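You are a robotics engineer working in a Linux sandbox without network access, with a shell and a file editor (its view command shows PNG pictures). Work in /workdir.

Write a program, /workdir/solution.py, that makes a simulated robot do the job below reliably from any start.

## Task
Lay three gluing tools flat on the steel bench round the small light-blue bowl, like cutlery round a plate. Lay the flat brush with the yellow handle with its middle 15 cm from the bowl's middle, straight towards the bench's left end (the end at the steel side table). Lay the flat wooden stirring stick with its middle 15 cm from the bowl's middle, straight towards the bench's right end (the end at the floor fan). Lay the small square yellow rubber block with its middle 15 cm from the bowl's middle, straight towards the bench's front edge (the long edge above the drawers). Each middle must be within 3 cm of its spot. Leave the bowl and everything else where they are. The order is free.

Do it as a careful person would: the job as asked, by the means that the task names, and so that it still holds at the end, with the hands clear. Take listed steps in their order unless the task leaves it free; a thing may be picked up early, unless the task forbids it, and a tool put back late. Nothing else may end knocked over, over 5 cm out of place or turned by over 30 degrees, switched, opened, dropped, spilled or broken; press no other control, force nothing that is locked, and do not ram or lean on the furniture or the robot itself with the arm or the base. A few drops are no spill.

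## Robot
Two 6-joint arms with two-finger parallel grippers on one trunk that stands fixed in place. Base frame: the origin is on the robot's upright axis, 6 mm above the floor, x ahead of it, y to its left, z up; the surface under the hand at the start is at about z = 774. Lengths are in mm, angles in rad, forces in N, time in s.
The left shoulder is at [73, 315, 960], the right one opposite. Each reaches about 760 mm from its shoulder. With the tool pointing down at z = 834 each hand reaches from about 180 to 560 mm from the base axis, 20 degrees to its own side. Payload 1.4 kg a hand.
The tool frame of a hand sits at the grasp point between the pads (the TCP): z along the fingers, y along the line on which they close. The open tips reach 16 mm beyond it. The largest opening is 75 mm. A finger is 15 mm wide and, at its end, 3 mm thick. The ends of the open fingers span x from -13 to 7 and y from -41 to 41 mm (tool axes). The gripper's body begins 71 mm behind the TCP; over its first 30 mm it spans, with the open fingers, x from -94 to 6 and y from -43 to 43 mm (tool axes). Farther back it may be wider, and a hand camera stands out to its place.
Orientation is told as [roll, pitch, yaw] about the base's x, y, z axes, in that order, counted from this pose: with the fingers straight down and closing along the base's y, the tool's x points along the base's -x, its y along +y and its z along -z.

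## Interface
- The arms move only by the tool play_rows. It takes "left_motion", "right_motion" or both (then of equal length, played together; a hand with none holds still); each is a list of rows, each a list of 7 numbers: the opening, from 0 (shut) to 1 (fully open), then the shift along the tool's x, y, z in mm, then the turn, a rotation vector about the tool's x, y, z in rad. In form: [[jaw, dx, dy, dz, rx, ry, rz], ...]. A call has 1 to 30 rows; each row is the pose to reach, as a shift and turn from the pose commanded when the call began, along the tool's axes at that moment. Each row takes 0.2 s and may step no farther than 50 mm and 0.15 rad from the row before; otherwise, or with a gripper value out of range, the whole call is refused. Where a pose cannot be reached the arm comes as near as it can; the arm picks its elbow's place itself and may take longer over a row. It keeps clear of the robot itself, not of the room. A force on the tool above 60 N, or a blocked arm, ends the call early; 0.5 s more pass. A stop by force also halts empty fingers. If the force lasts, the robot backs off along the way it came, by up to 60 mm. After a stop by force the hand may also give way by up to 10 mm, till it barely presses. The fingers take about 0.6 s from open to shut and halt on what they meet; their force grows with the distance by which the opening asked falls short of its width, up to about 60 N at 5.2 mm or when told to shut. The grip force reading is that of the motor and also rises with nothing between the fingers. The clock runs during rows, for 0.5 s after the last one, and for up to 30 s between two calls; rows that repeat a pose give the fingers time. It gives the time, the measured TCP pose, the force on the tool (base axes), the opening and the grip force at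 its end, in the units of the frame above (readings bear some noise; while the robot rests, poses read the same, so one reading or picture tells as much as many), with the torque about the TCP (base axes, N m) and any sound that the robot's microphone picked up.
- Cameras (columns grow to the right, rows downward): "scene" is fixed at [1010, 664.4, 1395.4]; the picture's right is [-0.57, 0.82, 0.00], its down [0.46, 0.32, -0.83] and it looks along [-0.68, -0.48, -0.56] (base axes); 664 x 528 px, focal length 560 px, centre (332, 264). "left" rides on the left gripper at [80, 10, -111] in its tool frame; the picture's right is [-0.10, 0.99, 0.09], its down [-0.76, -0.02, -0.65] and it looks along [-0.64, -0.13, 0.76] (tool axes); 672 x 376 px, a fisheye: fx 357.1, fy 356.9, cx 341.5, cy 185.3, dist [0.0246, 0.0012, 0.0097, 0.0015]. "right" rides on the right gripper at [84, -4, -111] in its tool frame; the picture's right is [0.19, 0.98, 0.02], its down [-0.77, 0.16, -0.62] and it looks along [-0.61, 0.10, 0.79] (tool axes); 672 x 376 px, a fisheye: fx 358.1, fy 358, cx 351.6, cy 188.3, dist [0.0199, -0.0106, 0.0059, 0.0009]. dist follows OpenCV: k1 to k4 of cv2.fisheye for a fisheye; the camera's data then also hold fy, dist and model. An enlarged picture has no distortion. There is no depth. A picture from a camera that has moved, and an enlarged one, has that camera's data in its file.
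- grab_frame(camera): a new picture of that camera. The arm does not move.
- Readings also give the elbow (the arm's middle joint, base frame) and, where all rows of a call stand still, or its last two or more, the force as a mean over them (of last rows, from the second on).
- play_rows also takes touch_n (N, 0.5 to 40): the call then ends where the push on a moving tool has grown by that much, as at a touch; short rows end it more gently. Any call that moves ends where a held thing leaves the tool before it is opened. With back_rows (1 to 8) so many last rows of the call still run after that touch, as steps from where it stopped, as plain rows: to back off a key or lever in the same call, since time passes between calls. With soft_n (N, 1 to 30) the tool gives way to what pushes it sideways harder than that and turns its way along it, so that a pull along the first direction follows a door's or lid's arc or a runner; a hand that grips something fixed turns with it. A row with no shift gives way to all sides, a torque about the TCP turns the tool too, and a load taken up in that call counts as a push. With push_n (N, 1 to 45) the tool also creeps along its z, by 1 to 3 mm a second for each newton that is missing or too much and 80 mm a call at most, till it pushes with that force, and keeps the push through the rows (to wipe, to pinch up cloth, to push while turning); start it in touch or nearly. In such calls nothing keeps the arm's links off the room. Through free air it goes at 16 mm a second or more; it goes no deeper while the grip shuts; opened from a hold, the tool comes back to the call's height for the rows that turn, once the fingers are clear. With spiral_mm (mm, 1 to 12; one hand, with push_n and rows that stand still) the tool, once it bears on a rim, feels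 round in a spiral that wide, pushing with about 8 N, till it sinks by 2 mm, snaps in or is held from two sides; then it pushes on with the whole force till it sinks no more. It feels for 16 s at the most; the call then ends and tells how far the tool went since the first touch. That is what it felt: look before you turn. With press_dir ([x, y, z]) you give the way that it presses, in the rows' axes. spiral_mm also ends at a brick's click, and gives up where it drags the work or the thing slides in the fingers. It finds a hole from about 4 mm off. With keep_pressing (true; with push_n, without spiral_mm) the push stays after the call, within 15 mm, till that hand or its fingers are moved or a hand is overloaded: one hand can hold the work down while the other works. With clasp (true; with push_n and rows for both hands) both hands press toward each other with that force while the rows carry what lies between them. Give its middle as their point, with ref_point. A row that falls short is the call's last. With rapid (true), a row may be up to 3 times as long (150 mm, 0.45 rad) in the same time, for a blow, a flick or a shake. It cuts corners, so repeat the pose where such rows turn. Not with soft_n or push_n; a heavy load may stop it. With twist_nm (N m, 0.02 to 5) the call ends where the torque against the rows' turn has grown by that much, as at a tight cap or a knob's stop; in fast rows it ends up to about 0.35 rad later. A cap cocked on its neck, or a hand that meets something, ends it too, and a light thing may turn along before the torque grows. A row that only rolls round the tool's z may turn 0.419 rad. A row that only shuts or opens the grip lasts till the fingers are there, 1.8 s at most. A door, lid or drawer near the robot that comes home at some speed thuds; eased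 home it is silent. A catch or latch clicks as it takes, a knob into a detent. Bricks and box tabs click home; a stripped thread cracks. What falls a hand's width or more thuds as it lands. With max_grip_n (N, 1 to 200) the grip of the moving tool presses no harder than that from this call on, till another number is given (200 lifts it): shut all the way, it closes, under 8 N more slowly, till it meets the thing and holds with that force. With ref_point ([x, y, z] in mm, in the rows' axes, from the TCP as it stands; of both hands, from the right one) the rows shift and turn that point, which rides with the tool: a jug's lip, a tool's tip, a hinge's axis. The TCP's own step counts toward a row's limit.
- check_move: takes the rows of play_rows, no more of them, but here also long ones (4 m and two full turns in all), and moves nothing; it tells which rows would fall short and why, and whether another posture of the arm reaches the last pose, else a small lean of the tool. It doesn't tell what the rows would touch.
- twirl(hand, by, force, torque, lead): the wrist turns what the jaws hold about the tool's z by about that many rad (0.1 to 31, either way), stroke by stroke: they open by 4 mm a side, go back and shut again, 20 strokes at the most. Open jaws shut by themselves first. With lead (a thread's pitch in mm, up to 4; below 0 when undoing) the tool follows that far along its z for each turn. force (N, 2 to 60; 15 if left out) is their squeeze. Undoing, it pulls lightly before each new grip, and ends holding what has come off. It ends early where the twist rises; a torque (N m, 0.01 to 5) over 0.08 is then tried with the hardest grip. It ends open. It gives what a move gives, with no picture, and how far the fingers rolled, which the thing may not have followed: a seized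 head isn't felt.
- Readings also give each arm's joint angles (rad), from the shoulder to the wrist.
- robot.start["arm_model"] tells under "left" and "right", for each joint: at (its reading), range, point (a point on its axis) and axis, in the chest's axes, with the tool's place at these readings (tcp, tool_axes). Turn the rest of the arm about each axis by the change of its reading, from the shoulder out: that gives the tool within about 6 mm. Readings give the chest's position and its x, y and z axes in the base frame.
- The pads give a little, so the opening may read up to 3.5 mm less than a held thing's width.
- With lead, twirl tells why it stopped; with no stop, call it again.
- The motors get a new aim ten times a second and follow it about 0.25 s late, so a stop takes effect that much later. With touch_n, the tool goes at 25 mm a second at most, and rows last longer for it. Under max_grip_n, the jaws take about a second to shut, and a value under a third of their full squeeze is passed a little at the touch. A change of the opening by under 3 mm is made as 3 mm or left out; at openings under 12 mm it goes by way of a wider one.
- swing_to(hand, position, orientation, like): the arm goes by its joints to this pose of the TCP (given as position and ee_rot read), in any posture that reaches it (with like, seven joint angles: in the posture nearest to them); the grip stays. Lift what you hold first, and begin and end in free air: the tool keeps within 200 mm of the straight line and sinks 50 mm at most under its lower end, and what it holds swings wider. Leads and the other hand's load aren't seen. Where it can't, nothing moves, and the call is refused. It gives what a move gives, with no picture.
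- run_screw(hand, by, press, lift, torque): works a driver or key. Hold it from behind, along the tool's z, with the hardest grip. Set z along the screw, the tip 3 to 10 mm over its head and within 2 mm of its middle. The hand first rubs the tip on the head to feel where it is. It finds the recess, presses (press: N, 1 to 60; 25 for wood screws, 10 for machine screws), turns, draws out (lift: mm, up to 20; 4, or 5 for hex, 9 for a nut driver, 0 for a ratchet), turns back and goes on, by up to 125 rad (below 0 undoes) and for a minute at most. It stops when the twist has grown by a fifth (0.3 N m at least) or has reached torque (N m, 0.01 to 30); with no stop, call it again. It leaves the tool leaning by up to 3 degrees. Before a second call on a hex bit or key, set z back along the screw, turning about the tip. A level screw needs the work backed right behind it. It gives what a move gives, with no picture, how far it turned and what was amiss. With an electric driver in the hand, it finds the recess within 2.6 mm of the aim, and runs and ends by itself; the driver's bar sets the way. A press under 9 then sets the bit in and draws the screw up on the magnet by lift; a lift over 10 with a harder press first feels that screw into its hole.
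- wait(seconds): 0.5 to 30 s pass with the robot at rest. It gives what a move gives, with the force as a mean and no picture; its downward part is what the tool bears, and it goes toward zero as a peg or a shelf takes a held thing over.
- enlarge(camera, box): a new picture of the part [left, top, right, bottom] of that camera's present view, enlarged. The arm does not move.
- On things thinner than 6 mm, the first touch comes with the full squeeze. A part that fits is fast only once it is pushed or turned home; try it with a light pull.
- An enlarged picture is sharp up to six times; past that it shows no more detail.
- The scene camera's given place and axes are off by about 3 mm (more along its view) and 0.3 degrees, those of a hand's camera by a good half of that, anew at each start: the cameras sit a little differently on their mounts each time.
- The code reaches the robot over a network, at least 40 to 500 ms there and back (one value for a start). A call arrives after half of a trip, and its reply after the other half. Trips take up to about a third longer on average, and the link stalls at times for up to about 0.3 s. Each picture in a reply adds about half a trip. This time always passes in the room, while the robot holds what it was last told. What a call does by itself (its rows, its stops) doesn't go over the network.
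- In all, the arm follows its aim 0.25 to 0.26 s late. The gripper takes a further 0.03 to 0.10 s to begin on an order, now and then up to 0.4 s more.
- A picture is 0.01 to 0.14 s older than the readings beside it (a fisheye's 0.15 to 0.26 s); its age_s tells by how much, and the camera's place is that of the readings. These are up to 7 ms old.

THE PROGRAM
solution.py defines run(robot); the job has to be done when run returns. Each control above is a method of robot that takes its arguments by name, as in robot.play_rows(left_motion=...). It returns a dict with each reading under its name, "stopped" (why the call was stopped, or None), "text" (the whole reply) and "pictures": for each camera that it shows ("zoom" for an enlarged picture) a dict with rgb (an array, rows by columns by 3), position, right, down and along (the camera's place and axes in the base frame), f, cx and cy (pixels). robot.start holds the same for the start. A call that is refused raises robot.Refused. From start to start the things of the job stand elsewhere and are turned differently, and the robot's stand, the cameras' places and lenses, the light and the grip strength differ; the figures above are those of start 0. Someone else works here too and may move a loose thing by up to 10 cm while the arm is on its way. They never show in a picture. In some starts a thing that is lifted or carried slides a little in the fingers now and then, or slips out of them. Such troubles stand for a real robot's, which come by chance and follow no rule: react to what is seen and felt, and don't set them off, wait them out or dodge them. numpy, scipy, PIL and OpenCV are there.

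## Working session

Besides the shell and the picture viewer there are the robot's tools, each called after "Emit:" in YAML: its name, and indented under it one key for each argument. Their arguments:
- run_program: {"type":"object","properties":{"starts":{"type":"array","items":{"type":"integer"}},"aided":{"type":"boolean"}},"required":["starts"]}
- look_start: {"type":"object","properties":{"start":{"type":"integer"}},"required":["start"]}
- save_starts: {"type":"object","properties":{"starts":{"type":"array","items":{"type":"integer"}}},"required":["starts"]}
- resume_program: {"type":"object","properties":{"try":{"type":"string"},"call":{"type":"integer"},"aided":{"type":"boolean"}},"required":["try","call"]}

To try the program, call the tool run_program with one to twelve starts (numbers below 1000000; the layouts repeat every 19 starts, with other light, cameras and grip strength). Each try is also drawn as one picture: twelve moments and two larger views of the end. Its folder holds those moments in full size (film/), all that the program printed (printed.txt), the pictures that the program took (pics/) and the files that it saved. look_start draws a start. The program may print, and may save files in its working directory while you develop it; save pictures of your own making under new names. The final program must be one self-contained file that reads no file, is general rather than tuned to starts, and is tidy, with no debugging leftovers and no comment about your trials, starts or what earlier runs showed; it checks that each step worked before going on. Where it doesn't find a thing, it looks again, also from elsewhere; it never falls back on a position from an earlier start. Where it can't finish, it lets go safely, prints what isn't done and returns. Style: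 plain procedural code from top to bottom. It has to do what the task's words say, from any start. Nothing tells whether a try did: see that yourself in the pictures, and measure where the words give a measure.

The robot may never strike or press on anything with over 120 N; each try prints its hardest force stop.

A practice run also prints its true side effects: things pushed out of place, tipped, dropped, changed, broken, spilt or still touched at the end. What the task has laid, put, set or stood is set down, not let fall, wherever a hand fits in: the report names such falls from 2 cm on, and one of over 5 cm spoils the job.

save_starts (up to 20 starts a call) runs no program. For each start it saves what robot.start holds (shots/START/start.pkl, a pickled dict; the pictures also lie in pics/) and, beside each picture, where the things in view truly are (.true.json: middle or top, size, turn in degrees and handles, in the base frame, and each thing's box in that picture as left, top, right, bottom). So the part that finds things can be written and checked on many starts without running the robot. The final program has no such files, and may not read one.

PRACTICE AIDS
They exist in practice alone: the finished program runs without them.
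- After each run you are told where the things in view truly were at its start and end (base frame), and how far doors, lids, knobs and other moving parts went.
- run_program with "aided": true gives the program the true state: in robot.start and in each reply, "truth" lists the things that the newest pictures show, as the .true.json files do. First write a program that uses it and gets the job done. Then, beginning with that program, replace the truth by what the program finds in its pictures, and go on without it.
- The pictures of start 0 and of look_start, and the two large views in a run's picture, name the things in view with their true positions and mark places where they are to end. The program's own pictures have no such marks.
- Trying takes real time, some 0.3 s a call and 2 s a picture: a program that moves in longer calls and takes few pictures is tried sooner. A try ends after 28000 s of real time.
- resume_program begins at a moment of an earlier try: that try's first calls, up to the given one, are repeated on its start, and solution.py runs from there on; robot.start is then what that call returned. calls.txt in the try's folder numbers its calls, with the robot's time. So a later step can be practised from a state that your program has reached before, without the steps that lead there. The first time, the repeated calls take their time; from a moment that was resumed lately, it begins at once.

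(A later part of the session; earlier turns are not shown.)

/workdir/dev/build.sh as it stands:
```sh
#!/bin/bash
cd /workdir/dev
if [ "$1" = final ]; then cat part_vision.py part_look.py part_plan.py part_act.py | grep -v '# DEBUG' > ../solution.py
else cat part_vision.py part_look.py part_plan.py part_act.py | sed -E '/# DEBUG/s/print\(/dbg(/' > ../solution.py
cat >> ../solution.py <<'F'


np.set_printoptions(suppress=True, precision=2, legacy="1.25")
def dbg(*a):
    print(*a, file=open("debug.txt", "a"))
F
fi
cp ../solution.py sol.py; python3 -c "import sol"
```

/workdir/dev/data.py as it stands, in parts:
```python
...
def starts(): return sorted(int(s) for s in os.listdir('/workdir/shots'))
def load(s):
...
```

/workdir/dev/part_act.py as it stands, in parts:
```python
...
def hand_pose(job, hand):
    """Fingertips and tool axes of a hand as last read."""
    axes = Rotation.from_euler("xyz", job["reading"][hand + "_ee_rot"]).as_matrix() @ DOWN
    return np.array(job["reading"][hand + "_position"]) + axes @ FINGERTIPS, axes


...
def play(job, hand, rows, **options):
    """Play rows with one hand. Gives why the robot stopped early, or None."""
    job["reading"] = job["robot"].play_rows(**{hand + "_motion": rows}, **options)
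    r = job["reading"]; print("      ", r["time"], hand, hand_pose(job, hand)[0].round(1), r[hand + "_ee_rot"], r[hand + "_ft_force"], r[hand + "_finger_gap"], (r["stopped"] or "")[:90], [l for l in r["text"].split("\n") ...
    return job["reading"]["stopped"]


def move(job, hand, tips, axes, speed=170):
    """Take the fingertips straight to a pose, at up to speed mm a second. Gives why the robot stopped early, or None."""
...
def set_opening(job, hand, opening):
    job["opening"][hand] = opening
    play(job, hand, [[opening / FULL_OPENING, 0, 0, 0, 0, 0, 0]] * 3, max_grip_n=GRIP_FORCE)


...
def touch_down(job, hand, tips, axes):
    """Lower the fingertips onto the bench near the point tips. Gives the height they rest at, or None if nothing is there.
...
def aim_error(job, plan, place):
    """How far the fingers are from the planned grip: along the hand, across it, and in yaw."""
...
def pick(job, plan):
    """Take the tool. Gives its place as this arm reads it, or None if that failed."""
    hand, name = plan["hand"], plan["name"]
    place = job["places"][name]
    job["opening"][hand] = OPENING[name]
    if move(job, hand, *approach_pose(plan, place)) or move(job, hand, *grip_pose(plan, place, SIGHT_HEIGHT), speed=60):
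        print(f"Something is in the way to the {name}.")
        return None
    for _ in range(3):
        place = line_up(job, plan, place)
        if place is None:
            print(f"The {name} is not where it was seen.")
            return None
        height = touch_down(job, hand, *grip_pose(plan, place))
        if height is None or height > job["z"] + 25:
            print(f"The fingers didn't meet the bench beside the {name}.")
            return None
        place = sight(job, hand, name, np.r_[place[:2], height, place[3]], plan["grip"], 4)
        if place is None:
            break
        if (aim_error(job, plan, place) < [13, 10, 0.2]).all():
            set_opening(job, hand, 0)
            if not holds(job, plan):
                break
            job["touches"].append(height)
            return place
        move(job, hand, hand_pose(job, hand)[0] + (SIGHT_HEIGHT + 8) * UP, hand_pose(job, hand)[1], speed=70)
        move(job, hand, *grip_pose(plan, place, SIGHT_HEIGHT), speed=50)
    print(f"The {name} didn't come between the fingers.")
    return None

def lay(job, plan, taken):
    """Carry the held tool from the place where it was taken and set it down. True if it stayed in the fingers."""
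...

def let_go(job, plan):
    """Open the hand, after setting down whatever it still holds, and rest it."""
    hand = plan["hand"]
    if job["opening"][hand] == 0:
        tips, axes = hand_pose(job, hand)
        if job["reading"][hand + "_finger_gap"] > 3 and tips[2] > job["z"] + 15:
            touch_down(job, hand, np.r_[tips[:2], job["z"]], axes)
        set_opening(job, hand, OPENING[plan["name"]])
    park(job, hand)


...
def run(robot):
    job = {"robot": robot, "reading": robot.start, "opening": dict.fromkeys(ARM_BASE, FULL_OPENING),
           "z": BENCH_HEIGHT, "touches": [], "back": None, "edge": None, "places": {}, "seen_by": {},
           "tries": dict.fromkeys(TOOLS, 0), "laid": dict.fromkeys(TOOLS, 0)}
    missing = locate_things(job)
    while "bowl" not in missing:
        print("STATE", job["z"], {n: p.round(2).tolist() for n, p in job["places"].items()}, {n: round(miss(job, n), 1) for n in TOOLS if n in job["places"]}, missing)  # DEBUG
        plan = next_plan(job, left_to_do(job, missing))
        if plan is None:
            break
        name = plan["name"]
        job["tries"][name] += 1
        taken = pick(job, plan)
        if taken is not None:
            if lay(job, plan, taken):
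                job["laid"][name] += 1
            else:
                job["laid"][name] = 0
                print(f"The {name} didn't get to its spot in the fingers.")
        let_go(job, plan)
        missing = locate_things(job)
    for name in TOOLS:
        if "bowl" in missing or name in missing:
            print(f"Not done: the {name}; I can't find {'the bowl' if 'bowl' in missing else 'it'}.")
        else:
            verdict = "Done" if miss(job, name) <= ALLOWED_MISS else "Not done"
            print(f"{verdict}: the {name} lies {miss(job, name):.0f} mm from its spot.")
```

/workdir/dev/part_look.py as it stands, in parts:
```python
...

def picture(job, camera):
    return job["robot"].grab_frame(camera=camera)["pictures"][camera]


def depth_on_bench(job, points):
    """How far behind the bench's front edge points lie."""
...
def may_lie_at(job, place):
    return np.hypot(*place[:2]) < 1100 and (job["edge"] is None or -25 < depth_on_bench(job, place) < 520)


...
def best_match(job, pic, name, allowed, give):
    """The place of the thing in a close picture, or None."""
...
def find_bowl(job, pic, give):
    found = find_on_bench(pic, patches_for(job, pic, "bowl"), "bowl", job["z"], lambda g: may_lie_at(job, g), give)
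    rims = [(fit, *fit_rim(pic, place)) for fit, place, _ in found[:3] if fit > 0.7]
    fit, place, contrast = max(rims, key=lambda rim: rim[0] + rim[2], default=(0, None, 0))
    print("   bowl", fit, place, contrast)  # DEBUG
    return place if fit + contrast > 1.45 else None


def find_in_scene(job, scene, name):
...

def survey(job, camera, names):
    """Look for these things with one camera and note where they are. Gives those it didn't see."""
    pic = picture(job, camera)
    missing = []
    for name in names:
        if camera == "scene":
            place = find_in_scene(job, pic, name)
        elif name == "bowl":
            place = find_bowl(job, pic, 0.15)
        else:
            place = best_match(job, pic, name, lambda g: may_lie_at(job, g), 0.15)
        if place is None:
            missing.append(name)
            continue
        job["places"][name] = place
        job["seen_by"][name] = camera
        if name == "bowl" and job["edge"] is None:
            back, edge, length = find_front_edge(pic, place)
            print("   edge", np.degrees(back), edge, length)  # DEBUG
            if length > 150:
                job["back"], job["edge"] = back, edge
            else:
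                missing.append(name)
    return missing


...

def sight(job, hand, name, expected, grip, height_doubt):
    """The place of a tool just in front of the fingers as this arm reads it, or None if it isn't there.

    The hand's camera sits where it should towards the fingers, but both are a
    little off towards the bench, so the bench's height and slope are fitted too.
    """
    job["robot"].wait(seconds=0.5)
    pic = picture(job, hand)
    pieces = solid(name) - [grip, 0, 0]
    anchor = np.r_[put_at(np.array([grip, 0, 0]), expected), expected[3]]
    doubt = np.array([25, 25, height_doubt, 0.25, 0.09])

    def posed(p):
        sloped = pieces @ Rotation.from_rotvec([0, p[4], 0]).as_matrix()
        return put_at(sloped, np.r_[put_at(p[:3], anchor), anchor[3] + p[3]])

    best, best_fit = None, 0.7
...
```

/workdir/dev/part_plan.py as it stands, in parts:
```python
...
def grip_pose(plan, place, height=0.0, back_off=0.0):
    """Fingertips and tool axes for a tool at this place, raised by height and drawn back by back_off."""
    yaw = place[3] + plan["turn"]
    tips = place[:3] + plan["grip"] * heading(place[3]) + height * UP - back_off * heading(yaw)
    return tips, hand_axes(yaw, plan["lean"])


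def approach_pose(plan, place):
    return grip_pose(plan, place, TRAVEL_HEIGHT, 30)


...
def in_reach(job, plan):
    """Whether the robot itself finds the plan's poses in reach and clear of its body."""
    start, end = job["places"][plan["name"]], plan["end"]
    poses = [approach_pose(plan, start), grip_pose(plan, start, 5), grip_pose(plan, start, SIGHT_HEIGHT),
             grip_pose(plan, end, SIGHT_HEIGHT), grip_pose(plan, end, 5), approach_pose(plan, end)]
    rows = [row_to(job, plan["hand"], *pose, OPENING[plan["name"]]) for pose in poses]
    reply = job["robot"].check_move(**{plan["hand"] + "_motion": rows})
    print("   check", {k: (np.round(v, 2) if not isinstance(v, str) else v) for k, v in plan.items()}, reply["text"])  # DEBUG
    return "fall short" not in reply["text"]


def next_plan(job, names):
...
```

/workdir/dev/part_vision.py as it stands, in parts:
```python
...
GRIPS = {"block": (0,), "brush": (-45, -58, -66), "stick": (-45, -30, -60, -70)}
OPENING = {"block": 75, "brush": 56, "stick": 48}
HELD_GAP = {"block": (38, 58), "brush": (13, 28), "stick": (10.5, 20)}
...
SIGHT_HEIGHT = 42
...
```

```bash
cd /workdir; ls runs/011_start1; cat runs/011_start1/printed.txt; cut -c1-260 runs/011_start1/debug.txt | head -220
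```

```text
calls.txt
debug.txt
film
film.png
pics
printed.txt
solution.py
The stick didn't get to its spot in the fingers.
Done: the block lies 1 mm from its spot.
Done: the brush lies 12 mm from its spot.
Done: the stick lies 6 mm from its spot.
   bowl 0.9471471757476801 [543.58  26.15 780.     2.9 ] 0.7626237009318623
   edge 5.800000000000002 282.435138261834 605.1306449063122
   match block 0.963 [301.52 223.31 780.     0.24] [0.45 0.31 0.07] 0.855
   match brush 0.933 [385.2  453.92 780.     0.42] [ 0.65  0.52 -0.07] False
   match stick 0.965 [ 463.87 -425.26  780.      2.97] [ 0.38  0.22 -0.12] False
STATE 780 {'bowl': [543.58, 26.15, 780.0, 2.9], 'block': [301.52, 223.31, 780.0, 0.24], 'brush': [385.2, 453.92, 780.0, 0.42], 'stick': [463.87, -425.26, 780.0, 2.97]} {'block': 231.7, 'brush': 313.2, 'stick': 316.7} []
   check {'name': 'block', 'hand': 'right', 'turn': 1.57, 'lean': 0.59, 'grip': 0, 'end': array([394.34,  10.99, 780.  ,  -1.47]), 'cost': 10.12} every row is in reach
       9.3 right [310.7 192.  884. ] [-0.007, -0.595, 1.794] [-6.0, -9.3, -1.1] 75.0  []
       11.6 right [299.3 222.2 822.4] [0.008, -0.594, 1.819] [-3.7, -7.8, 0.2] 75.0  []
   sight block 0.961 [-13.59   9.46  -2.52  -0.11  -0.05] [ 0.23  0.11 -0.16]
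   sight block 0.651 [-13.03   9.34  -3.21  -0.13  -0.02] [-0.23 -0.38 -0.74]
   sight block 0.897 [-13.42   7.44  -1.29  -0.11  -0.05] [ 0.11 -0.   -0.24]
   sight block 0.686 [-13.2    9.3   -2.79  -0.11  -0.04] [ 0.08 -0.07 -0.43]
   sight block 0.715 [-13.12  10.23  -3.64  -0.13  -0.02] [ 0.04 -0.11 -0.5 ]
   aim [10.15 10.99  0.13]
       14.9 right [283.6 227.8 804.6] [0.019, -0.573, 1.686] [4.1, 7.2, -2.6] 75.0  []
   sight block 0.974 [ 1.66  0.45 -0.98 -0.   -0.03] [-0.04 -0.13 -0.53]
   sight block 0.718 [ 2.25 -0.74 -0.96 -0.01 -0.01] [-0.04 -0.2  -0.51]
   sight block 0.75 [ 1.8  -0.23 -0.95 -0.01 -0.03] [-0.04 -0.2  -0.55]
   sight block 0.8 [ 2.38  0.52 -1.73 -0.01 -0.01] [ 0.03 -0.12 -0.54]
   sight block 0.694 [ 2.19 -2.48 -0.16 -0.01 -0.  ] [-0.07 -0.22 -0.5 ]
   sight block 0.658 [ 1.97 -8.59  1.68 -0.06  0.  ] [-0.1  -0.23 -0.49]
   aim [1.67 4.33 0.01]
       18.4 right [287.5 231.6 823.1] [-0.007, -0.595, 1.691] [4.1, 7.7, -2.2] 75.0  []
   sight block 0.938 [-0.1  -2.14 -0.6  -0.02  0.  ] [ 0.02 -0.14 -0.59]
   sight block 0.778 [-0.98 -2.87  0.26 -0.01 -0.02] [ 0.22  0.04 -0.41]
   aim [3.78 0.14 0.01]
       22.8 right [290.3 233.8 800.8] [-0.028, -0.622, 1.696] [0.6, 0.8, 2.5] 75.0  []
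       23.7 right [290.1 233.4 796.3] [-0.026, -0.62, 1.695] [-0.8, 1.1, 1.4] 75.0  []
       24.7 right [290.7 233.6 791. ] [-0.026, -0.621, 1.695] [3.1, 5.7, 1.4] 75.0  []
       25.6 right [291.  234.1 787.3] [-0.028, -0.621, 1.695] [3.4, 5.1, 2.0] 75.0  []
       26.5 right [289.7 234.3 786.6] [-0.026, -0.621, 1.695] [0.8, -0.2, 4.3] 75.0  []
       27.4 right [289.8 234.3 786.3] [-0.023, -0.625, 1.695] [1.2, 1.1, 6.0] 75.0  []
       28.7 right [287.  229.1 787. ] [-0.004, -0.602, 1.682] [-2.0, -2.2, -1.6] 75.0  []
   sight block 0.93 [ 1.07  1.57 -6.45  0.01 -0.05] [-0.18 -0.31 -0.61]
   sight block 0.8 [ 1.21 -0.14 -5.76 -0.01 -0.04] [-0.16 -0.25 -0.56]
   sight block 0.684 [ -2.31 -21.81  -0.12  -0.05  -0.03] [-0.13 -0.29 -0.68]
   sight block 0.69 [ 0.14 -1.64 -5.25  0.02 -0.04] [-0.16 -0.33 -0.74]
   sight block 0.673 [ -1.54 -23.92   0.39  -0.11  -0.03] [-0.14 -0.3  -0.67]
   sight block 0.778 [-0.93 -3.79 -3.73  0.05 -0.05] [-0.18 -0.34 -0.77]
   sight block 0.664 [ -2.24 -26.2    0.97  -0.08  -0.02] [-0.13 -0.28 -0.64]
   aim [0.21 1.81 0.  ]
       33.2 right [288.2 229.5 789.6] [-0.001, -0.602, 1.675] [2.1, 3.9, -0.7] 46.9  []
       34.5 right [287.6 228.1 825.1] [0.003, -0.595, 1.673] [0.3, 0.5, -2.8] 46.9  []
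       38.5 right [381.7  23.8 826.6] [0.015, -0.602, 0.107] [2.7, 5.9, -2.1] 46.0  []
       39.6 right [381.6  18.4 815.4] [0.014, -0.599, 0.087] [-2.4, -2.2, 1.4] 46.0  []
       41.5 right [382.1  17.2 798.3] [0.003, -0.601, 0.098] [-2.4, -0.4, 7.8] 46.0  []
       42.4 right [382.3  17.3 798. ] [0.004, -0.602, 0.096] [-3.6, -0.7, 11.8] 46.0  []
       43.3 right [382.6  17.7 797.6] [0.005, -0.604, 0.097] [-4.8, -3.3, 14.2] 46.0  []
       44.4 right [382.9  17.5 798.9] [0.005, -0.604, 0.096] [-1.0, 0.0, 3.5] 46.0  []
       45.9 right [383.4  17.8 797.7] [0.003, -0.609, 0.1] [-7.0, -3.9, 11.7] 46.0  []
       46.8 right [383.6  18.1 797.4] [0.003, -0.611, 0.098] [-6.2, -4.6, 13.3] 46.0  []
       47.7 right [383.8  18.6 796.8] [0.006, -0.614, 0.098] [-7.5, -5.4, 17.7] 46.0  []
       49.0 right [384.5  18.7 798.5] [0.007, -0.614, 0.096] [-2.8, -2.5, 2.7] 46.0  []
       50.4 right [383.1  17.3 793.6] [-0.004, -0.607, 0.103] [-2.5, -1.5, 1.6] 75.0  []
       51.8 right [380.4  12.  814.1] [-0.03, -0.584, 0.115] [-1.9, -1.3, -2.1] 75.0  []
       53.0 right [359.9  13.6 878.7] [0.006, -0.6, 0.093] [0.7, 0.3, -2.4] 75.0  []
       55.4 right [ 258.4 -130.7  966.5] [-0.002, -0.111, 0.698] [1.0, 2.9, -0.3] 75.0  []
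   bowl 0.9425456322105726 [547.98  21.45 786.33   2.07] 0.7574695074206081
   match block 0.949 [389.6    8.24 786.33   0.23] [ 0.47  0.32 -0.1 ] 0.845
STATE 786.328021932547 {'bowl': [547.98, 21.45, 786.33, 2.07], 'block': [389.6, 8.24, 786.33, 0.23], 'brush': [388.63, 446.84, 786.33, 0.45], 'stick': [467.27, -425.44, 786.33, 2.97]} {'block': 9.4, 'brush': 311.5, 'stick': 312.7} []
   check {'name': 'brush', 'hand': 'left', 'turn': 0, 'lean': 0.31, 'grip': -45, 'end': array([532.82, 170.69, 786.33,   0.1 ]), 'cost': 0.99} every row is in reach
       60.0 left [320.6 414.6 886.2] [-0.007, -0.307, 0.452] [4.2, 2.7, 1.2] 55.9  []
       62.1 left [350.  427.8 832.4] [0.002, -0.321, 0.454] [-1.3, -0.2, 1.4] 55.9  []
   sight brush 0.875 [ -8.26  12.57 -19.69  -0.03  -0.09] [ 0.01 -0.15 -0.65]
   sight brush 0.682 [  2.91  11.61 -17.79  -0.03  -0.03] [-0.03 -0.14 -0.6 ]
   sight brush 0.752 [ -6.67  12.9  -22.32  -0.02  -0.1 ] [-0.03 -0.16 -0.62]
   sight brush 0.843 [ -6.88  12.78 -20.25  -0.03  -0.12] [-0.03 -0.17 -0.65]
   sight brush 0.498 [ -7.32  12.62 -19.04  -0.02  -0.06] [-0.03 -0.14 -0.7 ]
   sight brush 0.886 [ -8.65  12.57 -18.94  -0.03  -0.08] [ 0.01 -0.15 -0.64]
   sight brush 0.448 [ -6.4   12.66 -18.24  -0.03  -0.1 ] [-0.03 -0.13 -0.68]
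   aim [10.6  12.81  0.03]
       65.5 left [334.3 433.4 822.9] [0.005, -0.309, 0.428] [5.1, 1.9, -0.6] 55.9  []
   sight brush 0.875 [  2.95   0.23 -22.33   0.01  -0.09] [ 0.05 -0.12 -0.68]
   sight brush 0.85 [  3.76   0.28 -23.38   0.01  -0.08] [ 0.04 -0.12 -0.66]
   sight brush 0.688 [  1.82   0.11 -18.89   0.01  -0.14] [ 0.02 -0.07 -0.55]
   sight brush 0.865 [  4.     0.25 -23.88   0.01  -0.09] [ 0.04 -0.12 -0.68]
   sight brush 0.503 [  1.27   0.36 -16.83   0.01  -0.08] [-0.01 -0.13 -0.6 ]
   sight brush 0.496 [  3.18   0.23 -19.85   0.02  -0.08] [-0.02 -0.13 -0.6 ]
   sight brush 0.401 [ 13.55   0.72 -10.15   0.06  -0.07] [ 0.01 -0.11 -0.56]
   sight brush 0.614 [  3.99   0.39 -20.93   0.01  -0.12] [ 0.01 -0.11 -0.62]
   aim [4.02 1.15 0.  ]
       69.9 left [338.7 437.5 792. ] [0.007, -0.323, 0.426] [-0.4, -1.3, 1.5] 55.9  []
       70.8 left [339.2 437.2 785.9] [0.007, -0.321, 0.424] [-0.1, 0.8, 3.4] 55.9  []
       71.7 left [338.4 437.1 780.7] [0.007, -0.321, 0.426] [-1.0, -0.5, 1.8] 55.9  []
       72.5 left [338.8 437.6 775.9] [0.007, -0.321, 0.426] [-0.1, -0.9, 2.8] 55.9  []
       73.5 left [339.1 437.7 771.4] [0.007, -0.321, 0.426] [-0.6, 0.1, 1.7] 55.9  []
       74.3 left [339.  437.8 771.2] [0.004, -0.323, 0.427] [-1.8, -1.0, 7.2] 55.9  []
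       75.3 left [339.2 437.6 771.1] [0.0, -0.323, 0.428] [-4.6, -1.3, 12.9] 55.9  []
       76.4 left [339.1 437.6 771.3] [0.0, -0.323, 0.428] [-0.1, 0.1, -0.3] 55.9  []
   sight brush 0.898 [ 2.14 -0.19 -5.56  0.   -0.1 ] [ 0.39  0.15 -0.67]
   sight brush 0.788 [ 3.98  0.18 -3.61 -0.   -0.14] [ 0.31  0.09 -0.67]
   sight brush 0.573 [12.25 -0.03 -5.18 -0.   -0.21] [ 0.26  0.02 -0.65]
   sight brush 0.809 [ 5.03 -0.37 -7.86 -0.   -0.1 ] [ 0.37  0.17 -0.61]
   sight brush 0.648 [12.12  0.02 -4.56 -0.01 -0.17] [ 0.22 -0.01 -0.67]
   sight brush 0.684 [ 5.37 -0.2  -4.48 -0.02 -0.15] [ 0.31  0.11 -0.62]
   sight brush 0.465 [ 0.3  -0.41 -6.28 -0.01 -0.13] [ 0.22  0.03 -0.61]
   sight brush 0.828 [ 0.12 -0.01 -3.87 -0.   -0.1 ] [ 0.35  0.13 -0.61]
   aim [0.02 0.87 0.  ]
       80.9 left [339.1 437.5 771.2] [0.0, -0.324, 0.428] [0.7, 0.4, -0.2] 22.3  []
       82.1 left [333.8 434.5 808.1] [-0.002, -0.304, 0.428] [-0.8, -1.1, -2.9] 22.3  []
       86.8 left [398.9 169.3 810. ] [0.003, -0.327, 0.096] [-3.8, 1.7, -0.5] 22.3  []
       88.7 left [481.1 173.7 808. ] [0.007, -0.318, 0.099] [-5.4, 0.2, -1.2] 22.3  []
       89.8 left [482.6 172.9 794.5] [0.0, -0.32, 0.103] [-0.8, -0.9, 1.7] 22.3  []
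       91.5 left [478.7 175.6 771.9] [-0.002, -0.312, 0.105] [-3.2, 0.5, 3.6] 22.3  []
       92.4 left [479.9 175.  771.2] [-0.004, -0.317, 0.105] [-0.2, 0.4, 4.4] 22.3  []
       93.3 left [479.9 175.  771.1] [-0.004, -0.317, 0.105] [-1.3, -1.1, 6.0] 22.3  []
       94.2 left [480.  175.  771.3] [-0.004, -0.317, 0.105] [-2.1, -1.0, 3.2] 22.3  []
       95.7 left [482.5 164.  772.7] [-0.047, -0.323, 0.105] [-0.6, -0.8, 3.2] 56.2  []
       97.6 left [476.1 172.6 816.7] [-0.007, -0.286, 0.103] [-2.8, -0.1, -3.1] 56.4  []
       98.9 left [457.  163.8 888.1] [-0.037, -0.337, 0.098] [6.1, -1.5, -1.1] 56.4  []
       101.0 left [305.9 210.7 974.8] [0.0, -0.11, -0.337] [1.4, 0.6, -0.6] 56.4  []
   bowl 0.9425780282274626 [544.13  25.25 778.73   1.97] 0.7911424738603869
   match brush 0.941 [523.44 167.07 778.73   0.08] [ 0.32  0.07 -0.66] False
STATE 778.7277113801938 {'bowl': [544.13, 25.25, 778.73, 1.97], 'block': [381.94, 14.13, 778.73, 0.24], 'brush': [523.44, 167.07, 778.73, 0.08], 'stick': [460.76, -424.65, 778.73, 2.97]} {'block': 13.6, 'brush': 9.2, 'stick': 316.4} []
   check {'name': 'stick', 'hand': 'right', 'turn': 3.14, 'lean': 0.31, 'grip': 45, 'end': array([ 559.29, -123.99,  778.73,   -3.04]), 'cost': 0.53} every row is in reach
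       106.3 right [ 384.6 -411.1  882. ] [-0.005, -0.314, -0.164] [-3.1, 2.1, 0.3] 47.9  []
       108.6 right [ 414.7 -418.1  820.9] [0.002, -0.309, -0.175] [-4.6, 0.9, 0.2] 47.9  []
   sight stick 0.984 [ 2.59 -0.37 -3.31 -0.13  0.01] [0.59 0.42 0.03]
   aim [1.1  1.77 0.13]
       111.5 right [ 419.3 -416.7  821.5] [0.014, -0.323, -0.302] [-0.2, -1.3, 0.3] 47.9  []
   sight stick 0.987 [ 9.66 -0.06  1.31 -0.    0.  ] [0.73 0.57 0.17]
   aim [14.96  0.99  0.  ]
       114.4 right [ 402.8 -412.   815.9] [0.0, -0.302, -0.307] [-2.4, -1.0, -0.3] 47.9  []
   sight stick 0.989 [ 4.28  2.44  2.29  0.   -0.01] [0.74 0.57 0.18]
   aim [2.1  3.05 0.01]
       118.3 right [ 403.  -415.2  786. ] [-0.005, -0.332, -0.3] [0.9, 0.4, 1.5] 47.9  []
       119.3 right [ 403.2 -415.2  781.1] [-0.005, -0.33, -0.302] [0.9, 1.2, 3.2] 47.9  []
       120.2 right [ 403.4 -415.1  776.2] [-0.005, -0.33, -0.302] [0.2, 0.6, 1.8] 47.9  []
       121.0 right [ 403.4 -415.1  775.8] [-0.005, -0.33, -0.302] [0.6, 0.2, 5.9] 47.9  []
       122.0 right [ 403.3 -415.   775.3] [-0.005, -0.33, -0.3] [-0.7, 0.9, 9.7] 47.7  []
       123.1 right [ 403.3 -415.2  776.4] [-0.005, -0.329, -0.302] [0.4, 0.5, -1.6] 47.9  []
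   sight stick 0.967 [-18.14   1.32   0.12  -0.     0.02] [ 0.45  0.3  -0.06]
   aim [14.63  1.42  0.  ]
       126.7 right [ 397.9 -412.9  821. ] [-0.005, -0.309, -0.3] [1.0, 1.2, -2.3] 47.9  []
       128.0 right [ 420.3 -421.3  824. ] [-0.005, -0.333, -0.3] [-3.5, 1.7, -0.2] 47.9  []
   sight stick 0.981 [ 7.99 -2.5   4.97 -0.    0.02] [0.73 0.56 0.17]
   aim [11.37  1.84  0.  ]
       131.0 right [ 409.8 -417.4  815.8] [0.004, -0.309, -0.304] [0.1, 1.4, 0.0] 47.9  []
   sight stick 0.985 [ 3.81  1.72  4.15 -0.    0.  ] [0.71 0.55 0.15]
   aim [3.98 0.51 0.  ]
       135.2 right [ 408.7 -417.3  780.1] [0.002, -0.321, -0.304] [0.6, 0.1, 2.1] 47.9  []
       136.1 right [ 408.2 -417.1  775.6] [0.002, -0.321, -0.304] [-0.3, 0.9, 3.2] 47.9  []
       137.0 right [ 408.1 -417.3  775.3] [0.002, -0.321, -0.304] [-1.2, 1.1, 5.6] 47.9  []
       137.9 right [ 408.2 -417.3  775.1] [0.002, -0.321, -0.304] [-2.2, 1.3, 8.9] 47.7  []
       138.9 right [ 408.2 -417.   775.7] [0.002, -0.321, -0.304] [0.9, -0.9, 2.7] 47.7  []
   sight stick 0.974 [-11.59  -0.23   1.02   0.     0.02] [ 0.48  0.32 -0.03]
   sight stick 0.497 [-23.09  -0.64  -2.48  -0.01  -0.03] [0.86 0.79 0.69]
   aim [9.21 0.24 0.  ]
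       143.1 right [ 408.2 -417.2  775.7] [0.0, -0.321, -0.304] [-0.9, -0.1, 1.1] 15.0  []
       145.0 right [ 403.2 -415.2  810. ] [0.0, -0.3, -0.304] [-1.2, 0.5, -0.1] 0.1 stopped in row 3 (right hand): the held thing left the tool; the commanded pose is now the []
       146.7 right [ 403.2 -415.2  810. ] [0.0, -0.3, -0.304] [0.9, 0.0, 0.2] 48.0  []
       147.8 right [ 399.6 -414.1  820.4] [0.0, -0.287, -0.303] [-2.8, 0.7, -2.0] 48.0  []
       149.0 right [ 376.5 -405.9  878.7] [-0.002, -0.3, -0.302] [1.9, -0.8, -1.5] 48.0  []
       150.7 right [ 305.  -389.3  963.5] [0.004, -0.101, -0.349] [0.3, 0.9, -2.9] 48.0  []
   bowl 0.9465700015742295 [541.78  28.07 775.12   2.04] 0.7935921089998773
   match stick 0.976 [ 450.74 -421.46  775.12    2.97] [ 0.46  0.31 -0.04] False
STATE 775.1173043341365 {'bowl': [541.78, 28.07, 775.12, 2.04], 'block': [378.38, 16.86, 775.12, 0.24], 'brush': [518.82, 171.03, 775.12, 0.08], 'stick': [450.74, -421.46, 775.12, 2.97]} {'block': 14.7, 'brush': 10.0, 'stick': 318.5} []
       154.8 left [319.6 299.2 962.7] [0.002, -0.106, 0.0] [2.1, -1.9, 2.5] 56.4  []
   check {'name': 'block', 'hand': 'right', 'turn': 0.0, 'lean': 0.31, 'grip': 0, 'end': array([392.55,  12.91, 775.12,   0.1 ]), 'cost': 4.36} every row is in reach
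       158.9 right [350.4   6.5 879.9] [-0.009, -0.321, 0.238] [-4.2, -5.3, -1.1] 75.0  []
       161.2 right [377.   18.1 817.4] [-0.003, -0.32, 0.229] [-2.9, -3.0, -0.1] 75.0  []
   sight block 0.972 [ 3.78  0.54  0.09 -0.14 -0.03] [ 0.08 -0.07 -0.5 ]
   aim [4.83 0.94 0.13]
       164.1 right [383.3  21.2 817.3] [0.009, -0.316, 0.104] [-3.0, -2.0, 0.4] 75.0  []
   sight block 0.982 [ 1.02  0.64 -0.07 -0.01 -0.01] [ 0.21  0.06 -0.37]
   aim [0.67 2.1  0.02]
       168.3 right [383.8  20.5 779.4] [0.005, -0.311, 0.089] [-0.4, 0.2, 3.3] 74.8  []
       169.2 right [383.8  20.5 779.2] [0.005, -0.311, 0.089] [-1.5, 0.0, 4.6] 74.8  []
       170.1 right [383.7  20.6 778.9] [0.005, -0.311, 0.089] [-1.0, -0.3, 6.4] 74.8  []
       171.0 right [383.9  20.5 779.7] [0.005, -0.311, 0.089] [-0.4, -0.4, 2.5] 74.8  []
   sight block 0.986 [-1.24  0.08 -2.07  0.   -0.02] [ 0.14 -0.08 -0.55]
   sight block 0.81 [-6.99 -0.16 -0.47 -0.    0.06] [ 0.09 -0.11 -0.48]
   sight block 0.797 [-14.38  -0.18  -0.28  -0.04   0.06] [ 0.08 -0.13 -0.47]
   sight block 0.783 [-16.77  -0.29   0.14  -0.03   0.06] [ 0.06 -0.15 -0.44]
   aim [2.35 1.33 0.  ]
       175.1 right [384.3  20.2 779.6] [0.003, -0.312, 0.082] [-0.1, 1.2, 2.2] 46.0  []
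       176.4 right [380.5  16.3 807.6] [-0.014, -0.293, 0.087] [0.2, -0.2, -2.8] 46.0  []
       177.5 right [397.5  13.5 816.4] [-0.003, -0.318, 0.094] [-2.1, -1.4, -1.5] 46.0  []
       178.6 right [403.7  20.4 811.7] [0.018, -0.339, 0.094] [-1.5, -0.6, 1.9] 46.0  []
       180.8 right [399.5  15.3 779.7] [-0.002, -0.316, 0.105] [-5.5, -3.7, 2.6] 46.0  []
       181.7 right [399.5  15.6 779.6] [-0.002, -0.316, 0.106] [-4.0, -2.6, 4.3] 46.0  []
       182.6 right [399.5  15.6 779.3] [0.0, -0.316, 0.106] [-0.8, -0.8, 7.0] 46.0  []
       183.5 right [399.5  15.6 779.9] [0.0, -0.316, 0.106] [-2.6, -1.3, 3.5] 46.0  []
       185.0 right [399.5  15.5 779.7] [0.0, -0.316, 0.106] [-1.5, -0.7, 1.9] 75.0  []
       186.5 right [395.5  11.1 804.2] [-0.021, -0.29, 0.112] [-0.9, 0.4, -2.5] 75.0  []
       187.8 right [371.4  11.3 875.3] [-0.002, -0.309, 0.112] [-0.1, -1.0, -2.3] 75.0  []
       190.1 right [ 261.6 -129.1  963.8] [-0.005, -0.128, 0.691] [2.3, 3.3, 1.7] 75.0  []
   bowl 0.9416228767470757 [542.98  28.11 776.99   1.85] 0.8526728147930569
   match block 0.947 [396.49  11.7  776.99   0.25] [ 0.47  0.33 -0.09] 0.857
STATE 776.9925230886065 {'bowl': [542.98, 28.11, 776.99, 1.85], 'block': [396.49, 11.7, 776.99, 0.25], 'brush': [520.05, 168.28, 776.99, 0.06], 'stick': [450.67, -421.44, 776.99, 2.97]} {'block': 3.0, 'brush': 11.9, 'stick': 319.0} []
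   check {'name': 'stick', 'hand': 'right', 'turn': 3.14, 'lean': 0.31, 'grip': 45, 'end': array([ 558.14, -121.12,  776.99,   -3.04]), 'cost': 0.56} every row is in reach
       195.8 right [ 372.2 -408.3  877. ] [-0.003, -0.302, -0.159] [0.4, -0.2, -0.2] 48.0  []
       198.1 right [ 405.1 -417.1  820.1] [0.002, -0.309, -0.168] [-3.5, 0.2, 0.5] 48.0  []
   sight stick 0.985 [ 0.58 -0.64 -1.82 -0.14  0.02] [ 0.55  0.39 -0.01]
   aim [0.07 3.9  0.13]
       201.1 right [ 410.3 -413.5  818.9] [0.007, -0.326, -0.298] [-0.1, -1.1, 2.6] 48.0  []
   sight stick 0.986 [ 6.35 -0.42  3.53  0.    0.02] [0.73 0.57 0.17]
   aim [10.73  0.61  0.01]
       204.1 right [ 399.1 -410.6  814.9] [-0.004, -0.307, -0.305] [3.3, -2.1, -0.9] 48.0  []
   sight stick 0.99 [4.17 1.89 3.78 0.   0.  ] [0.73 0.57 0.18]
   aim [3.3  2.   0.01]
       208.1 right [ 397.  -410.5  782. ] [-0.002, -0.324, -0.304] [2.9, -1.0, -0.4] 48.0  []
       209.0 right [ 398.  -411.   779.5] [-0.003, -0.33, -0.304] [0.5, 0.5, 1.2] 48.0  []
       209.9 right [ 398.  -411.2  775.7] [-0.003, -0.33, -0.304] [-1.7, 0.2, 4.8] 48.0  []
       210.8 right [ 397.9 -411.8  775.5] [-0.002, -0.33, -0.306] [-2.9, 1.0, 7.4] 48.0  []
       211.7 right [ 398.1 -411.4  775.2] [-0.002, -0.33, -0.304] [-3.7, 1.6, 11.4] 47.9  []
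       212.8 right [ 398.  -411.3  776.1] [-0.002, -0.331, -0.304] [0.8, 0.5, 0.3] 48.0  []
   sight stick 0.971 [-13.34   1.24   0.83  -0.     0.02] [ 0.49  0.33 -0.03]
   aim [10.93  2.21  0.  ]
       217.0 right [ 397.6 -410.8  776. ] [0.0, -0.328, -0.305] [0.1, 0.6, -0.3] 15.1  []
       218.3 right [ 392.8 -409.4  812.7] [0.0, -0.306, -0.306] [0.8, 0.8, -2.5] 15.1  []
       222.8 right [ 408.4 -147.2  816.1] [-0.003, -0.332, 0.106] [-3.7, -4.0, 0.1] 15.0  []
       224.9 right [ 501.8 -134.6  810.8] [-0.01, -0.321, 0.1] [-8.7, -3.3, 0.4] 15.0  []
       226.0 right [ 503.8 -133.9  799.4] [0.003, -0.316, 0.101] [0.7, 0.6, 1.6] 15.0  []
       227.7 right [ 506.4 -134.2  778.6] [0.007, -0.33, 0.099] [-0.7, 0.9, 2.1] 15.0  []
       228.6 right [ 507.6 -133.6  776.9] [0.007, -0.335, 0.099] [1.2, 0.4, 3.0] 15.0  []
       229.5 right [ 507.6 -133.7  776.6] [0.007, -0.335, 0.099] [1.5, 1.2, 6.0] 15.0  []
       230.4 right [ 507.7 -133.6  777.3] [0.009, -0.335, 0.099] [1.6, 1.0, 3.0] 15.0  []
       232.3 right [ 507.3 -140.1  777.8] [-0.004, -0.326, 0.098] [-0.3, -1.4, 2.9] 48.0  []
```

```bash
cd /workdir; for s in 15 6; do echo == $s; cat runs/011_start$s/printed.txt; grep -n -B8 -A6 "stopped\|left the tool" runs/011_start$s/debug.txt | grep -v "sight " | cut -c1-230; done
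```

```text
== 15
The brush didn't get to its spot in the fingers.
Done: the block lies 6 mm from its spot.
Done: the brush lies 6 mm from its spot.
Done: the stick lies 7 mm from its spot.
71-   aim [0.13 2.91 0.01]
72-       65.8 left [456.3 278.7 786.3] [0.004, -0.319, 0.281] [-1.7, 0.0, 2.6] 22.4  []
73-       67.1 left [451.4 278.5 815.5] [0.009, -0.293, 0.277] [-0.4, -0.1, -3.1] 22.3  []
74:       69.0 left [460.1 196.8 829.1] [-0.007, -0.323, 0.092] [-0.6, -0.1, -0.6] 0.0 stopped in row 6 (left hand): the held thing left the tool; the commanded pose is now the  []
75-       70.7 left [460.1 197.2 829. ] [-0.007, -0.323, 0.094] [-0.4, 0.4, 0.2] 56.4  []
76-       72.0 left [430.7 195.9 884.2] [-0.007, -0.309, 0.089] [0.3, 1.2, -2.5] 56.4  []
77-       73.8 left [303.8 211.  975.6] [0.007, -0.105, -0.337] [0.5, 1.1, -2.4] 56.4  []
78-   bowl 0.9524553830053868 [493.71 -30.76 788.6    0.74] 0.9020772830269783
79-   match brush 0.941 [492.4  241.18 788.6    0.26] [-0.09 -0.33 -0.93] False
80-STATE 788.5964712995576 {'bowl': [493.71, -30.76, 788.6, 0.74], 'block': [343.69, -25.85, 788.6, 1.53], 'brush': [492.4, 241.18, 788.6, 0.26], 'stick': [357.78, -407.23, 788.6, 2.75]} {'block': 6.1, 'brush': 123.0, 'stick': 259
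== 6
The stick didn't get to its spot in the fingers.
The stick didn't get to its spot in the fingers.
Done: the block lies 7 mm from its spot.
Done: the brush lies 6 mm from its spot.
Done: the stick lies 5 mm from its spot.
111-       102.5 right [ 162.  -722.9  800.4] [-0.007, -0.326, -0.979] [1.6, -4.3, 1.9] 49.4  []
112-       103.4 right [ 161.9 -722.3  795.1] [-0.005, -0.325, -0.979] [0.2, -0.2, 1.5] 49.4  []
113-       104.2 right [ 161.9 -722.8  793.8] [-0.007, -0.325, -0.979] [0.3, -0.3, 4.3] 49.4  []
114-       105.1 right [ 161.7 -722.8  793.3] [-0.007, -0.325, -0.979] [0.6, 0.2, 7.7] 49.4  []
115-       106.1 right [ 161.9 -721.6  794.7] [-0.005, -0.321, -0.979] [-0.4, 2.0, -1.5] 49.4  []
117-   aim [1.13 1.86 0.  ]
118-       109.9 right [ 162.1 -721.7  794.6] [-0.004, -0.321, -0.981] [0.3, -1.7, -0.7] 15.3  []
119:       112.0 right [ 160.6 -717.3  829. ] [0.005, -0.302, -0.981] [0.1, 1.2, -0.5] 0.0 stopped in row 3 (right hand): the held thing left the tool; the commanded pose is now the []
120-       113.4 right [ 160.7 -717.1  829. ] [0.005, -0.302, -0.981] [-0.5, 1.0, -0.1] 47.6  []
121-       114.6 right [ 144.5 -694.1  886.3] [0.004, -0.295, -0.981] [1.5, -4.2, -0.2] 47.6  []
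122-       118.0 right [ 302.7 -387.8  978.8] [0.0, -0.115, -0.347] [-2.6, 0.0, -2.5] 47.6  []
123-   bowl 0.9630237838673064 [ 496.18 -614.66  791.26    0.77] 0.9100656495161998
124-STATE 791.261413647064 {'bowl': [496.18, -614.66, 791.26, 0.77], 'block': [395.08, -511.12, 791.26, 0.71], 'brush': [606.52, -506.37, 791.26, 5.47], 'stick': [195.76, -753.63, 791.26, 2.11]} {'block': 6.5, 'brush': 5.8, 'stick
125-   check {'name': 'stick', 'hand': 'right', 'turn': 3.14, 'lean': 0.31, 'grip': 45, 'end': array([ 391.61, -722.2 ,  791.26,   -3.91]), 'cost': 0.56} every row is in reach
--
136-       134.5 right [ 156.7 -716.5  795. ] [-0.004, -0.319, -0.967] [1.2, 0.1, 2.2] 47.6  []
137-       135.3 right [ 156.8 -716.6  794. ] [-0.004, -0.321, -0.967] [0.5, 1.4, 4.8] 47.6  []
138-       136.1 right [ 156.8 -716.6  793.7] [-0.004, -0.321, -0.967] [-0.1, 1.8, 6.4] 47.5  []
139-       136.9 right [ 156.8 -716.6  794.4] [-0.004, -0.321, -0.967] [0.6, 0.3, 2.3] 47.5  []
141-   aim [2.14 1.52 0.  ]
142-       141.1 right [ 156.5 -717.   794.1] [-0.007, -0.323, -0.967] [0.6, 2.8, 0.6] 15.2  []
143-       142.8 right [ 154.8 -711.4  823.9] [0.005, -0.295, -0.972] [1.3, 0.3, -2.8] 15.0  []
144:       145.6 right [ 249.8 -657.5  830.4] [0.0, -0.316, -0.822] [-0.3, -1.3, 0.0] 0.0 stopped in row 8 (right hand): the held thing left the tool; the commanded pose is now the []
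145-       147.0 right [ 249.8 -657.4  830.5] [0.0, -0.316, -0.822] [-0.3, 0.6, -0.4] 47.6  []
146-       148.2 right [ 231.8 -635.2  885.2] [0.0, -0.302, -0.825] [0.8, -0.9, -2.3] 47.6  []
147-       151.0 right [ 300.6 -388.4  976.1] [-0.003, -0.105, -0.347] [0.0, -1.4, -0.6] 47.6  []
148-   bowl 0.9653789474954685 [ 495.09 -615.03  792.3     0.64] 0.912667176475624
149-   match stick 0.979 [ 256.93 -707.93  792.3     2.16] [-0.04 -0.22 -0.51] False
150-STATE 792.2996867509975 {'bowl': [495.09, -615.03, 792.3, 0.64], 'block': [393.85, -511.62, 792.3, 0.7], 'brush': [604.83, -506.49, 792.3, 5.47], 'stick': [256.93, -707.93, 792.3, 2.16]} {'block': 6.4, 'brush': 5.3, 'stick': 1
```

View /workdir/runs/011_start6/film.png

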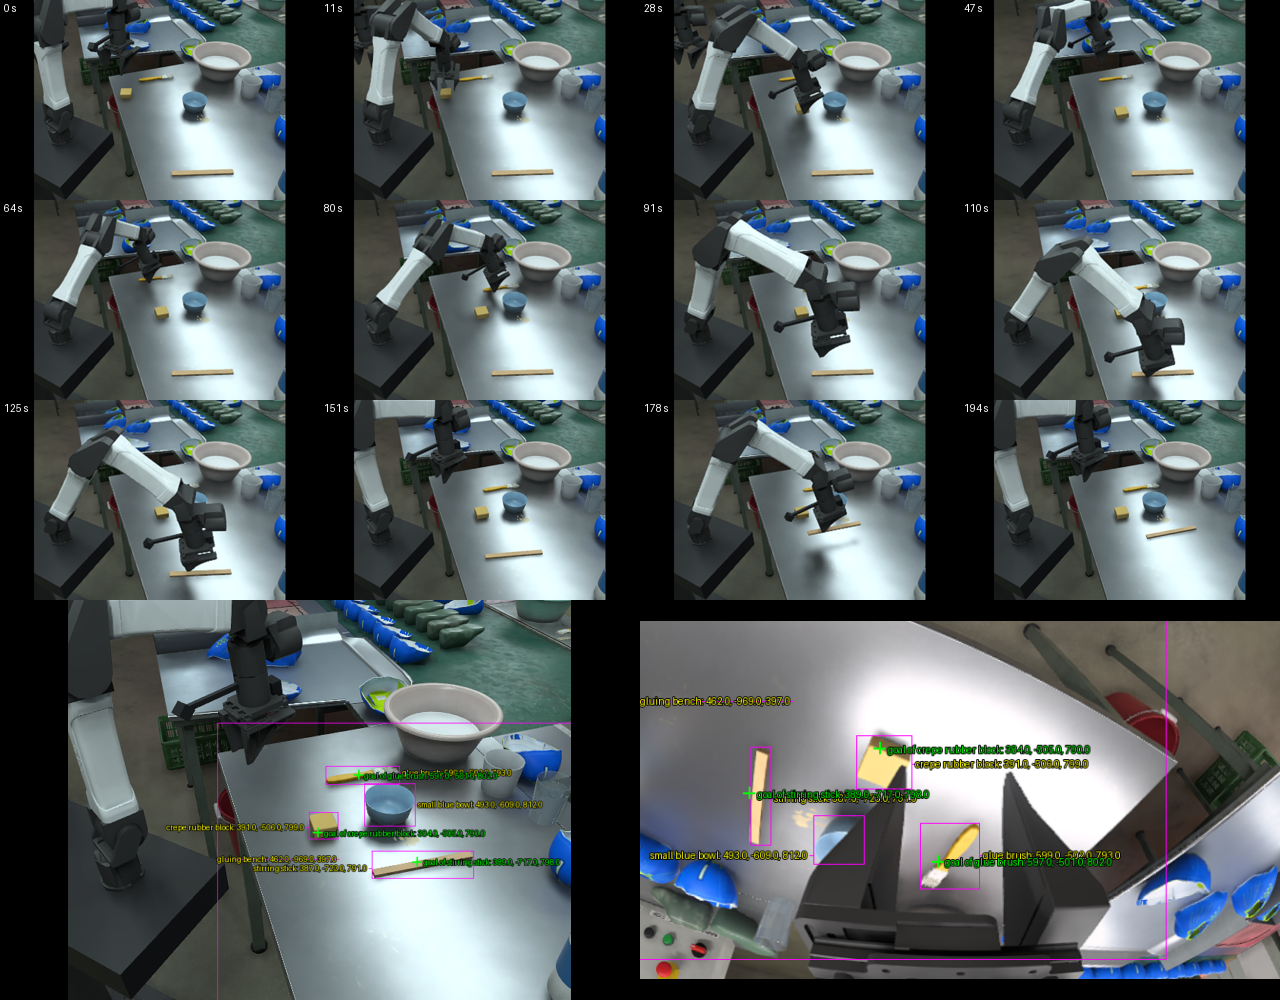

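```bash
cd /workdir/dev && cp -r . ../dev_backup_011 2>/dev/null; python3 - <<'E'
import re
def sub(fn, a, b):
    s = open(fn).read()
    assert s.count(a) == 1, (fn, a, s.count(a))
    open(fn, "w").write(s.replace(a, b))

sub("part_look.py", '''def survey(job, camera, names):
    """Look for these things with one camera and note where they are. Gives those it didn't see."""
    pic = picture(job, camera)
    missing = []
    for name in names:
        if camera == "scene":
            place = find_in_scene(job, pic, name)
        elif name == "bowl":
            place = find_bowl(job, pic, 0.15)
        else:
            place = best_match(job, pic, name, lambda g: may_lie_at(job, g), 0.15)
        if place is None:
            missing.append(name)
            continue
        job["places"][name] = place
        job["seen_by"][name] = camera
''', '''def find_from_hand(job, pic, name):
    """A hand's camera is some degrees off, so a tool is measured from the bowl where that is in view too."""
    bowl = find_bowl(job, pic, 0.15)
    if name == "bowl":
        return bowl
    place = best_match(job, pic, name, lambda guess: may_lie_at(job, guess), 0.15)
    if place is not None and bowl is not None and "bowl" in job["places"]:
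        error = (job["places"]["bowl"] - bowl)[:2]
        place[:2] += error if np.linalg.norm(error) < 70 else 0
    return place


def survey(job, camera, names):
    """Look for these things with one camera and note where they are. Gives those it didn't see."""
    pic = picture(job, camera)
    missing = []
    for name in names:
        place = find_in_scene(job, pic, name) if camera == "scene" else find_from_hand(job, pic, name)
        print("   survey", camera, name, place)  # DEBUG
        if place is None:
            missing.append(name)
            continue
        job["places"][name] = place
''')
sub("part_look.py", '''def sight(job, hand''', '''def bowl_has_moved(job):
    """Whether the scene camera shows the bowl a little way off from where it stood."""
    place = find_bowl(job, picture(job, "scene"), 0.06)
    return place is not None and 20 < np.linalg.norm((place - job["places"]["bowl"])[:2]) < 150


def sight(job, hand''')
sub("part_look.py", '''def picture(job, camera):
    return job["robot"].grab_frame(camera=camera)["pictures"][camera]
''', '''def picture(job, camera):
    if camera != "scene":
        job["robot"].wait(seconds=0.5)  # a hand's pictures lag behind its readings
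    return job["robot"].grab_frame(camera=camera)["pictures"][camera]
''')
sub("part_look.py", '''    job["robot"].wait(seconds=0.5)
    pic = picture(job, hand)
''', '''    pic = picture(job, hand)
''')
sub("part_act.py", '''    job["reading"] = job["robot"].play_rows(**{hand + "_motion": rows}, **options)
''', '''    try:
        job["reading"] = job["robot"].play_rows(**{hand + "_motion": rows}, **options)
    except job["robot"].Refused as refusal:
        print("REFUSED", refusal)  # DEBUG
        return f"refused: {refusal}"
''')
sub("part_plan.py", '''    reply = job["robot"].check_move(**{plan["hand"] + "_motion": rows})
''', '''    try:
        reply = job["robot"].check_move(**{plan["hand"] + "_motion": rows})
    except job["robot"].Refused:
        return False
''')
sub("part_act.py", '"places": {}, "seen_by": {},', '"places": {},')
E
cat data.py; python3 - <<'E'
import json,glob,collections
c=collections.Counter()
for f in glob.glob('/workdir/shots/*/pics/*scene*.true.json'):
    t=json.load(open(f))
    if not c: print(json.dumps(t)[:1500])
    c['n']+=1
print(c)
E
```

```text
import pickle,json,os,numpy as np
NAMES={'block':'crepe rubber block','brush':'glue brush','stick':'stirring stick','bowl':'small blue bowl','bench':'gluing bench'}
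def starts(): return sorted(int(s) for s in os.listdir('/workdir/shots'))
def load(s):
    d=pickle.load(open(f'/workdir/shots/{s}/start.pkl','rb'))
    T={}
    for c in ('scene','left','right'):
        for t in json.load(open(f'/workdir/shots/{s}/pics/000_{c}.true.json'))['things']:
            T.setdefault(t['name'],t)
    for k,n in NAMES.items():
        if n in T: T[k]=T.pop(n)
    return d,T
{"time_s": 0.0, "things": [{"name": "glue brush", "centre": [341.0, 479.0, 782.0], "size": [177.0, 28.0, 12.0], "yaw": -5.0, "tilt": 0, "foot_top_z": [776.0, 788.0], "box": [514, 221, 576, 266]}, {"name": "gluing bench", "centre": [767.0, -116.0, 386.0], "size": [1300.0, 1070.0, 780.0], "yaw": -86.0, "tilt": 0, "foot_top_z": [-4.0, 776.0], "box": [0, 213, 664, 528]}, {"name": "stirring stick", "centre": [367.0, -288.0, 780.0], "size": [200.0, 16.0, 8.0], "yaw": -30.0, "tilt": 0, "foot_top_z": [776.0, 784.0], "box": [193, 339, 218, 429]}, {"name": "crepe rubber block", "centre": [270.0, 231.0, 788.0], "size": [50.0, 50.0, 25.0], "yaw": 110.0, "tilt": 0, "foot_top_z": [776.0, 801.0], "box": [410, 244, 444, 272]}, {"name": "small blue bowl", "centre": [536.0, 66.0, 801.0], "size": [104.0, 101.0, 51.0], "yaw": -86.0, "tilt": 0, "foot_top_z": [776.0, 826.0], "box": [415, 325, 479, 380]}]}
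Counter({'n': 100})
```

```bash
cd /workdir/dev && python3 - <<'E'
from data import *
import collections
for k in ('block','brush','stick','bowl'):
    c=collections.Counter()
    for s in starts():
        d,T=load(s)
        if k in T: c[(tuple(T[k]['size']),T[k]['tilt'])]+=1
    print(k,c.most_common(30))
E
```

```text
block [(((50.0, 50.0, 25.0), 0), 100)]
brush [(((177.0, 28.0, 12.0), 0), 100)]
stick [(((200.0, 16.0, 8.0), 0), 100)]
bowl [(((104.0, 101.0, 51.0), 0), 84)]
```

```bash
cd /workdir/dev && python3 - <<'E'
def sub(fn, a, b):
    s = open(fn).read()
    assert s.count(a) == 1, (fn, a, s.count(a))
    open(fn, "w").write(s.replace(a, b))
sub("part_act.py", '''    if move(job, hand, *approach_pose(plan, place)) or move(job, hand, *grip_pose(plan, place, SIGHT_HEIGHT), speed=60):
        print(f"Something is in the way to the {name}.")
        return None
''', '''    if (move(job, hand, *approach_pose(plan, place)) or bowl_has_moved(job)
            or move(job, hand, *grip_pose(plan, place, SIGHT_HEIGHT), speed=60)):
        print(f"The way to the {name} is not as planned.")
        return None
''')
sub("part_act.py", '''        if (aim_error(job, plan, place) < [13, 10, 0.2]).all():
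            set_opening(job, hand, 0)
''', '''        if (aim_error(job, plan, place) < [GRIP_SLACK[name], 10, 0.2]).all():
            if bowl_has_moved(job):
                print("The bowl has been moved.")
                return None
            set_opening(job, hand, 0)
''')
sub("part_vision.py", '''OPENING = {"block": 75''', '''GRIP_SLACK = {"block": 13, "brush": 13, "stick": 20}
OPENING = {"block": 75''')
sub("part_act.py", '''def let_go(job, plan):
    """Open the hand, after setting down whatever it still holds, and rest it."""
    hand = plan["hand"]
    if job["opening"][hand] == 0:
        tips, axes = hand_pose(job, hand)
        if job["reading"][hand + "_finger_gap"] > 3 and tips[2] > job["z"] + 15:
            touch_down(job, hand, np.r_[tips[:2], job["z"]], axes)
''', '''def let_go(job, plan, set_down):
    """Open the hand and rest it. What it holds is lowered to the bench first, unless it is set down already."""
    hand = plan["hand"]
    if job["opening"][hand] == 0:
        tips, axes = hand_pose(job, hand)
        if job["reading"][hand + "_finger_gap"] > 3 and not set_down:
            touch_down(job, hand, np.r_[tips[:2], min(tips[2], job["z"])], axes)
''')
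sub("part_act.py", '''        taken = pick(job, plan)
        if taken is not None:
            if lay(job, plan, taken):
                job["laid"][name] += 1
            else:
                job["laid"][name] = 0
                print(f"The {name} didn't get to its spot in the fingers.")
        let_go(job, plan)
''', '''        taken = pick(job, plan)
        set_down = taken is not None and lay(job, plan, taken)
        if set_down:
            job["laid"][name] += 1
        elif taken is not None:
            job["laid"][name] = 0
            print(f"The {name} didn't get to its spot in the fingers.")
        let_go(job, plan, set_down)
''')
E
./build.sh
```

```text
(no output)
```

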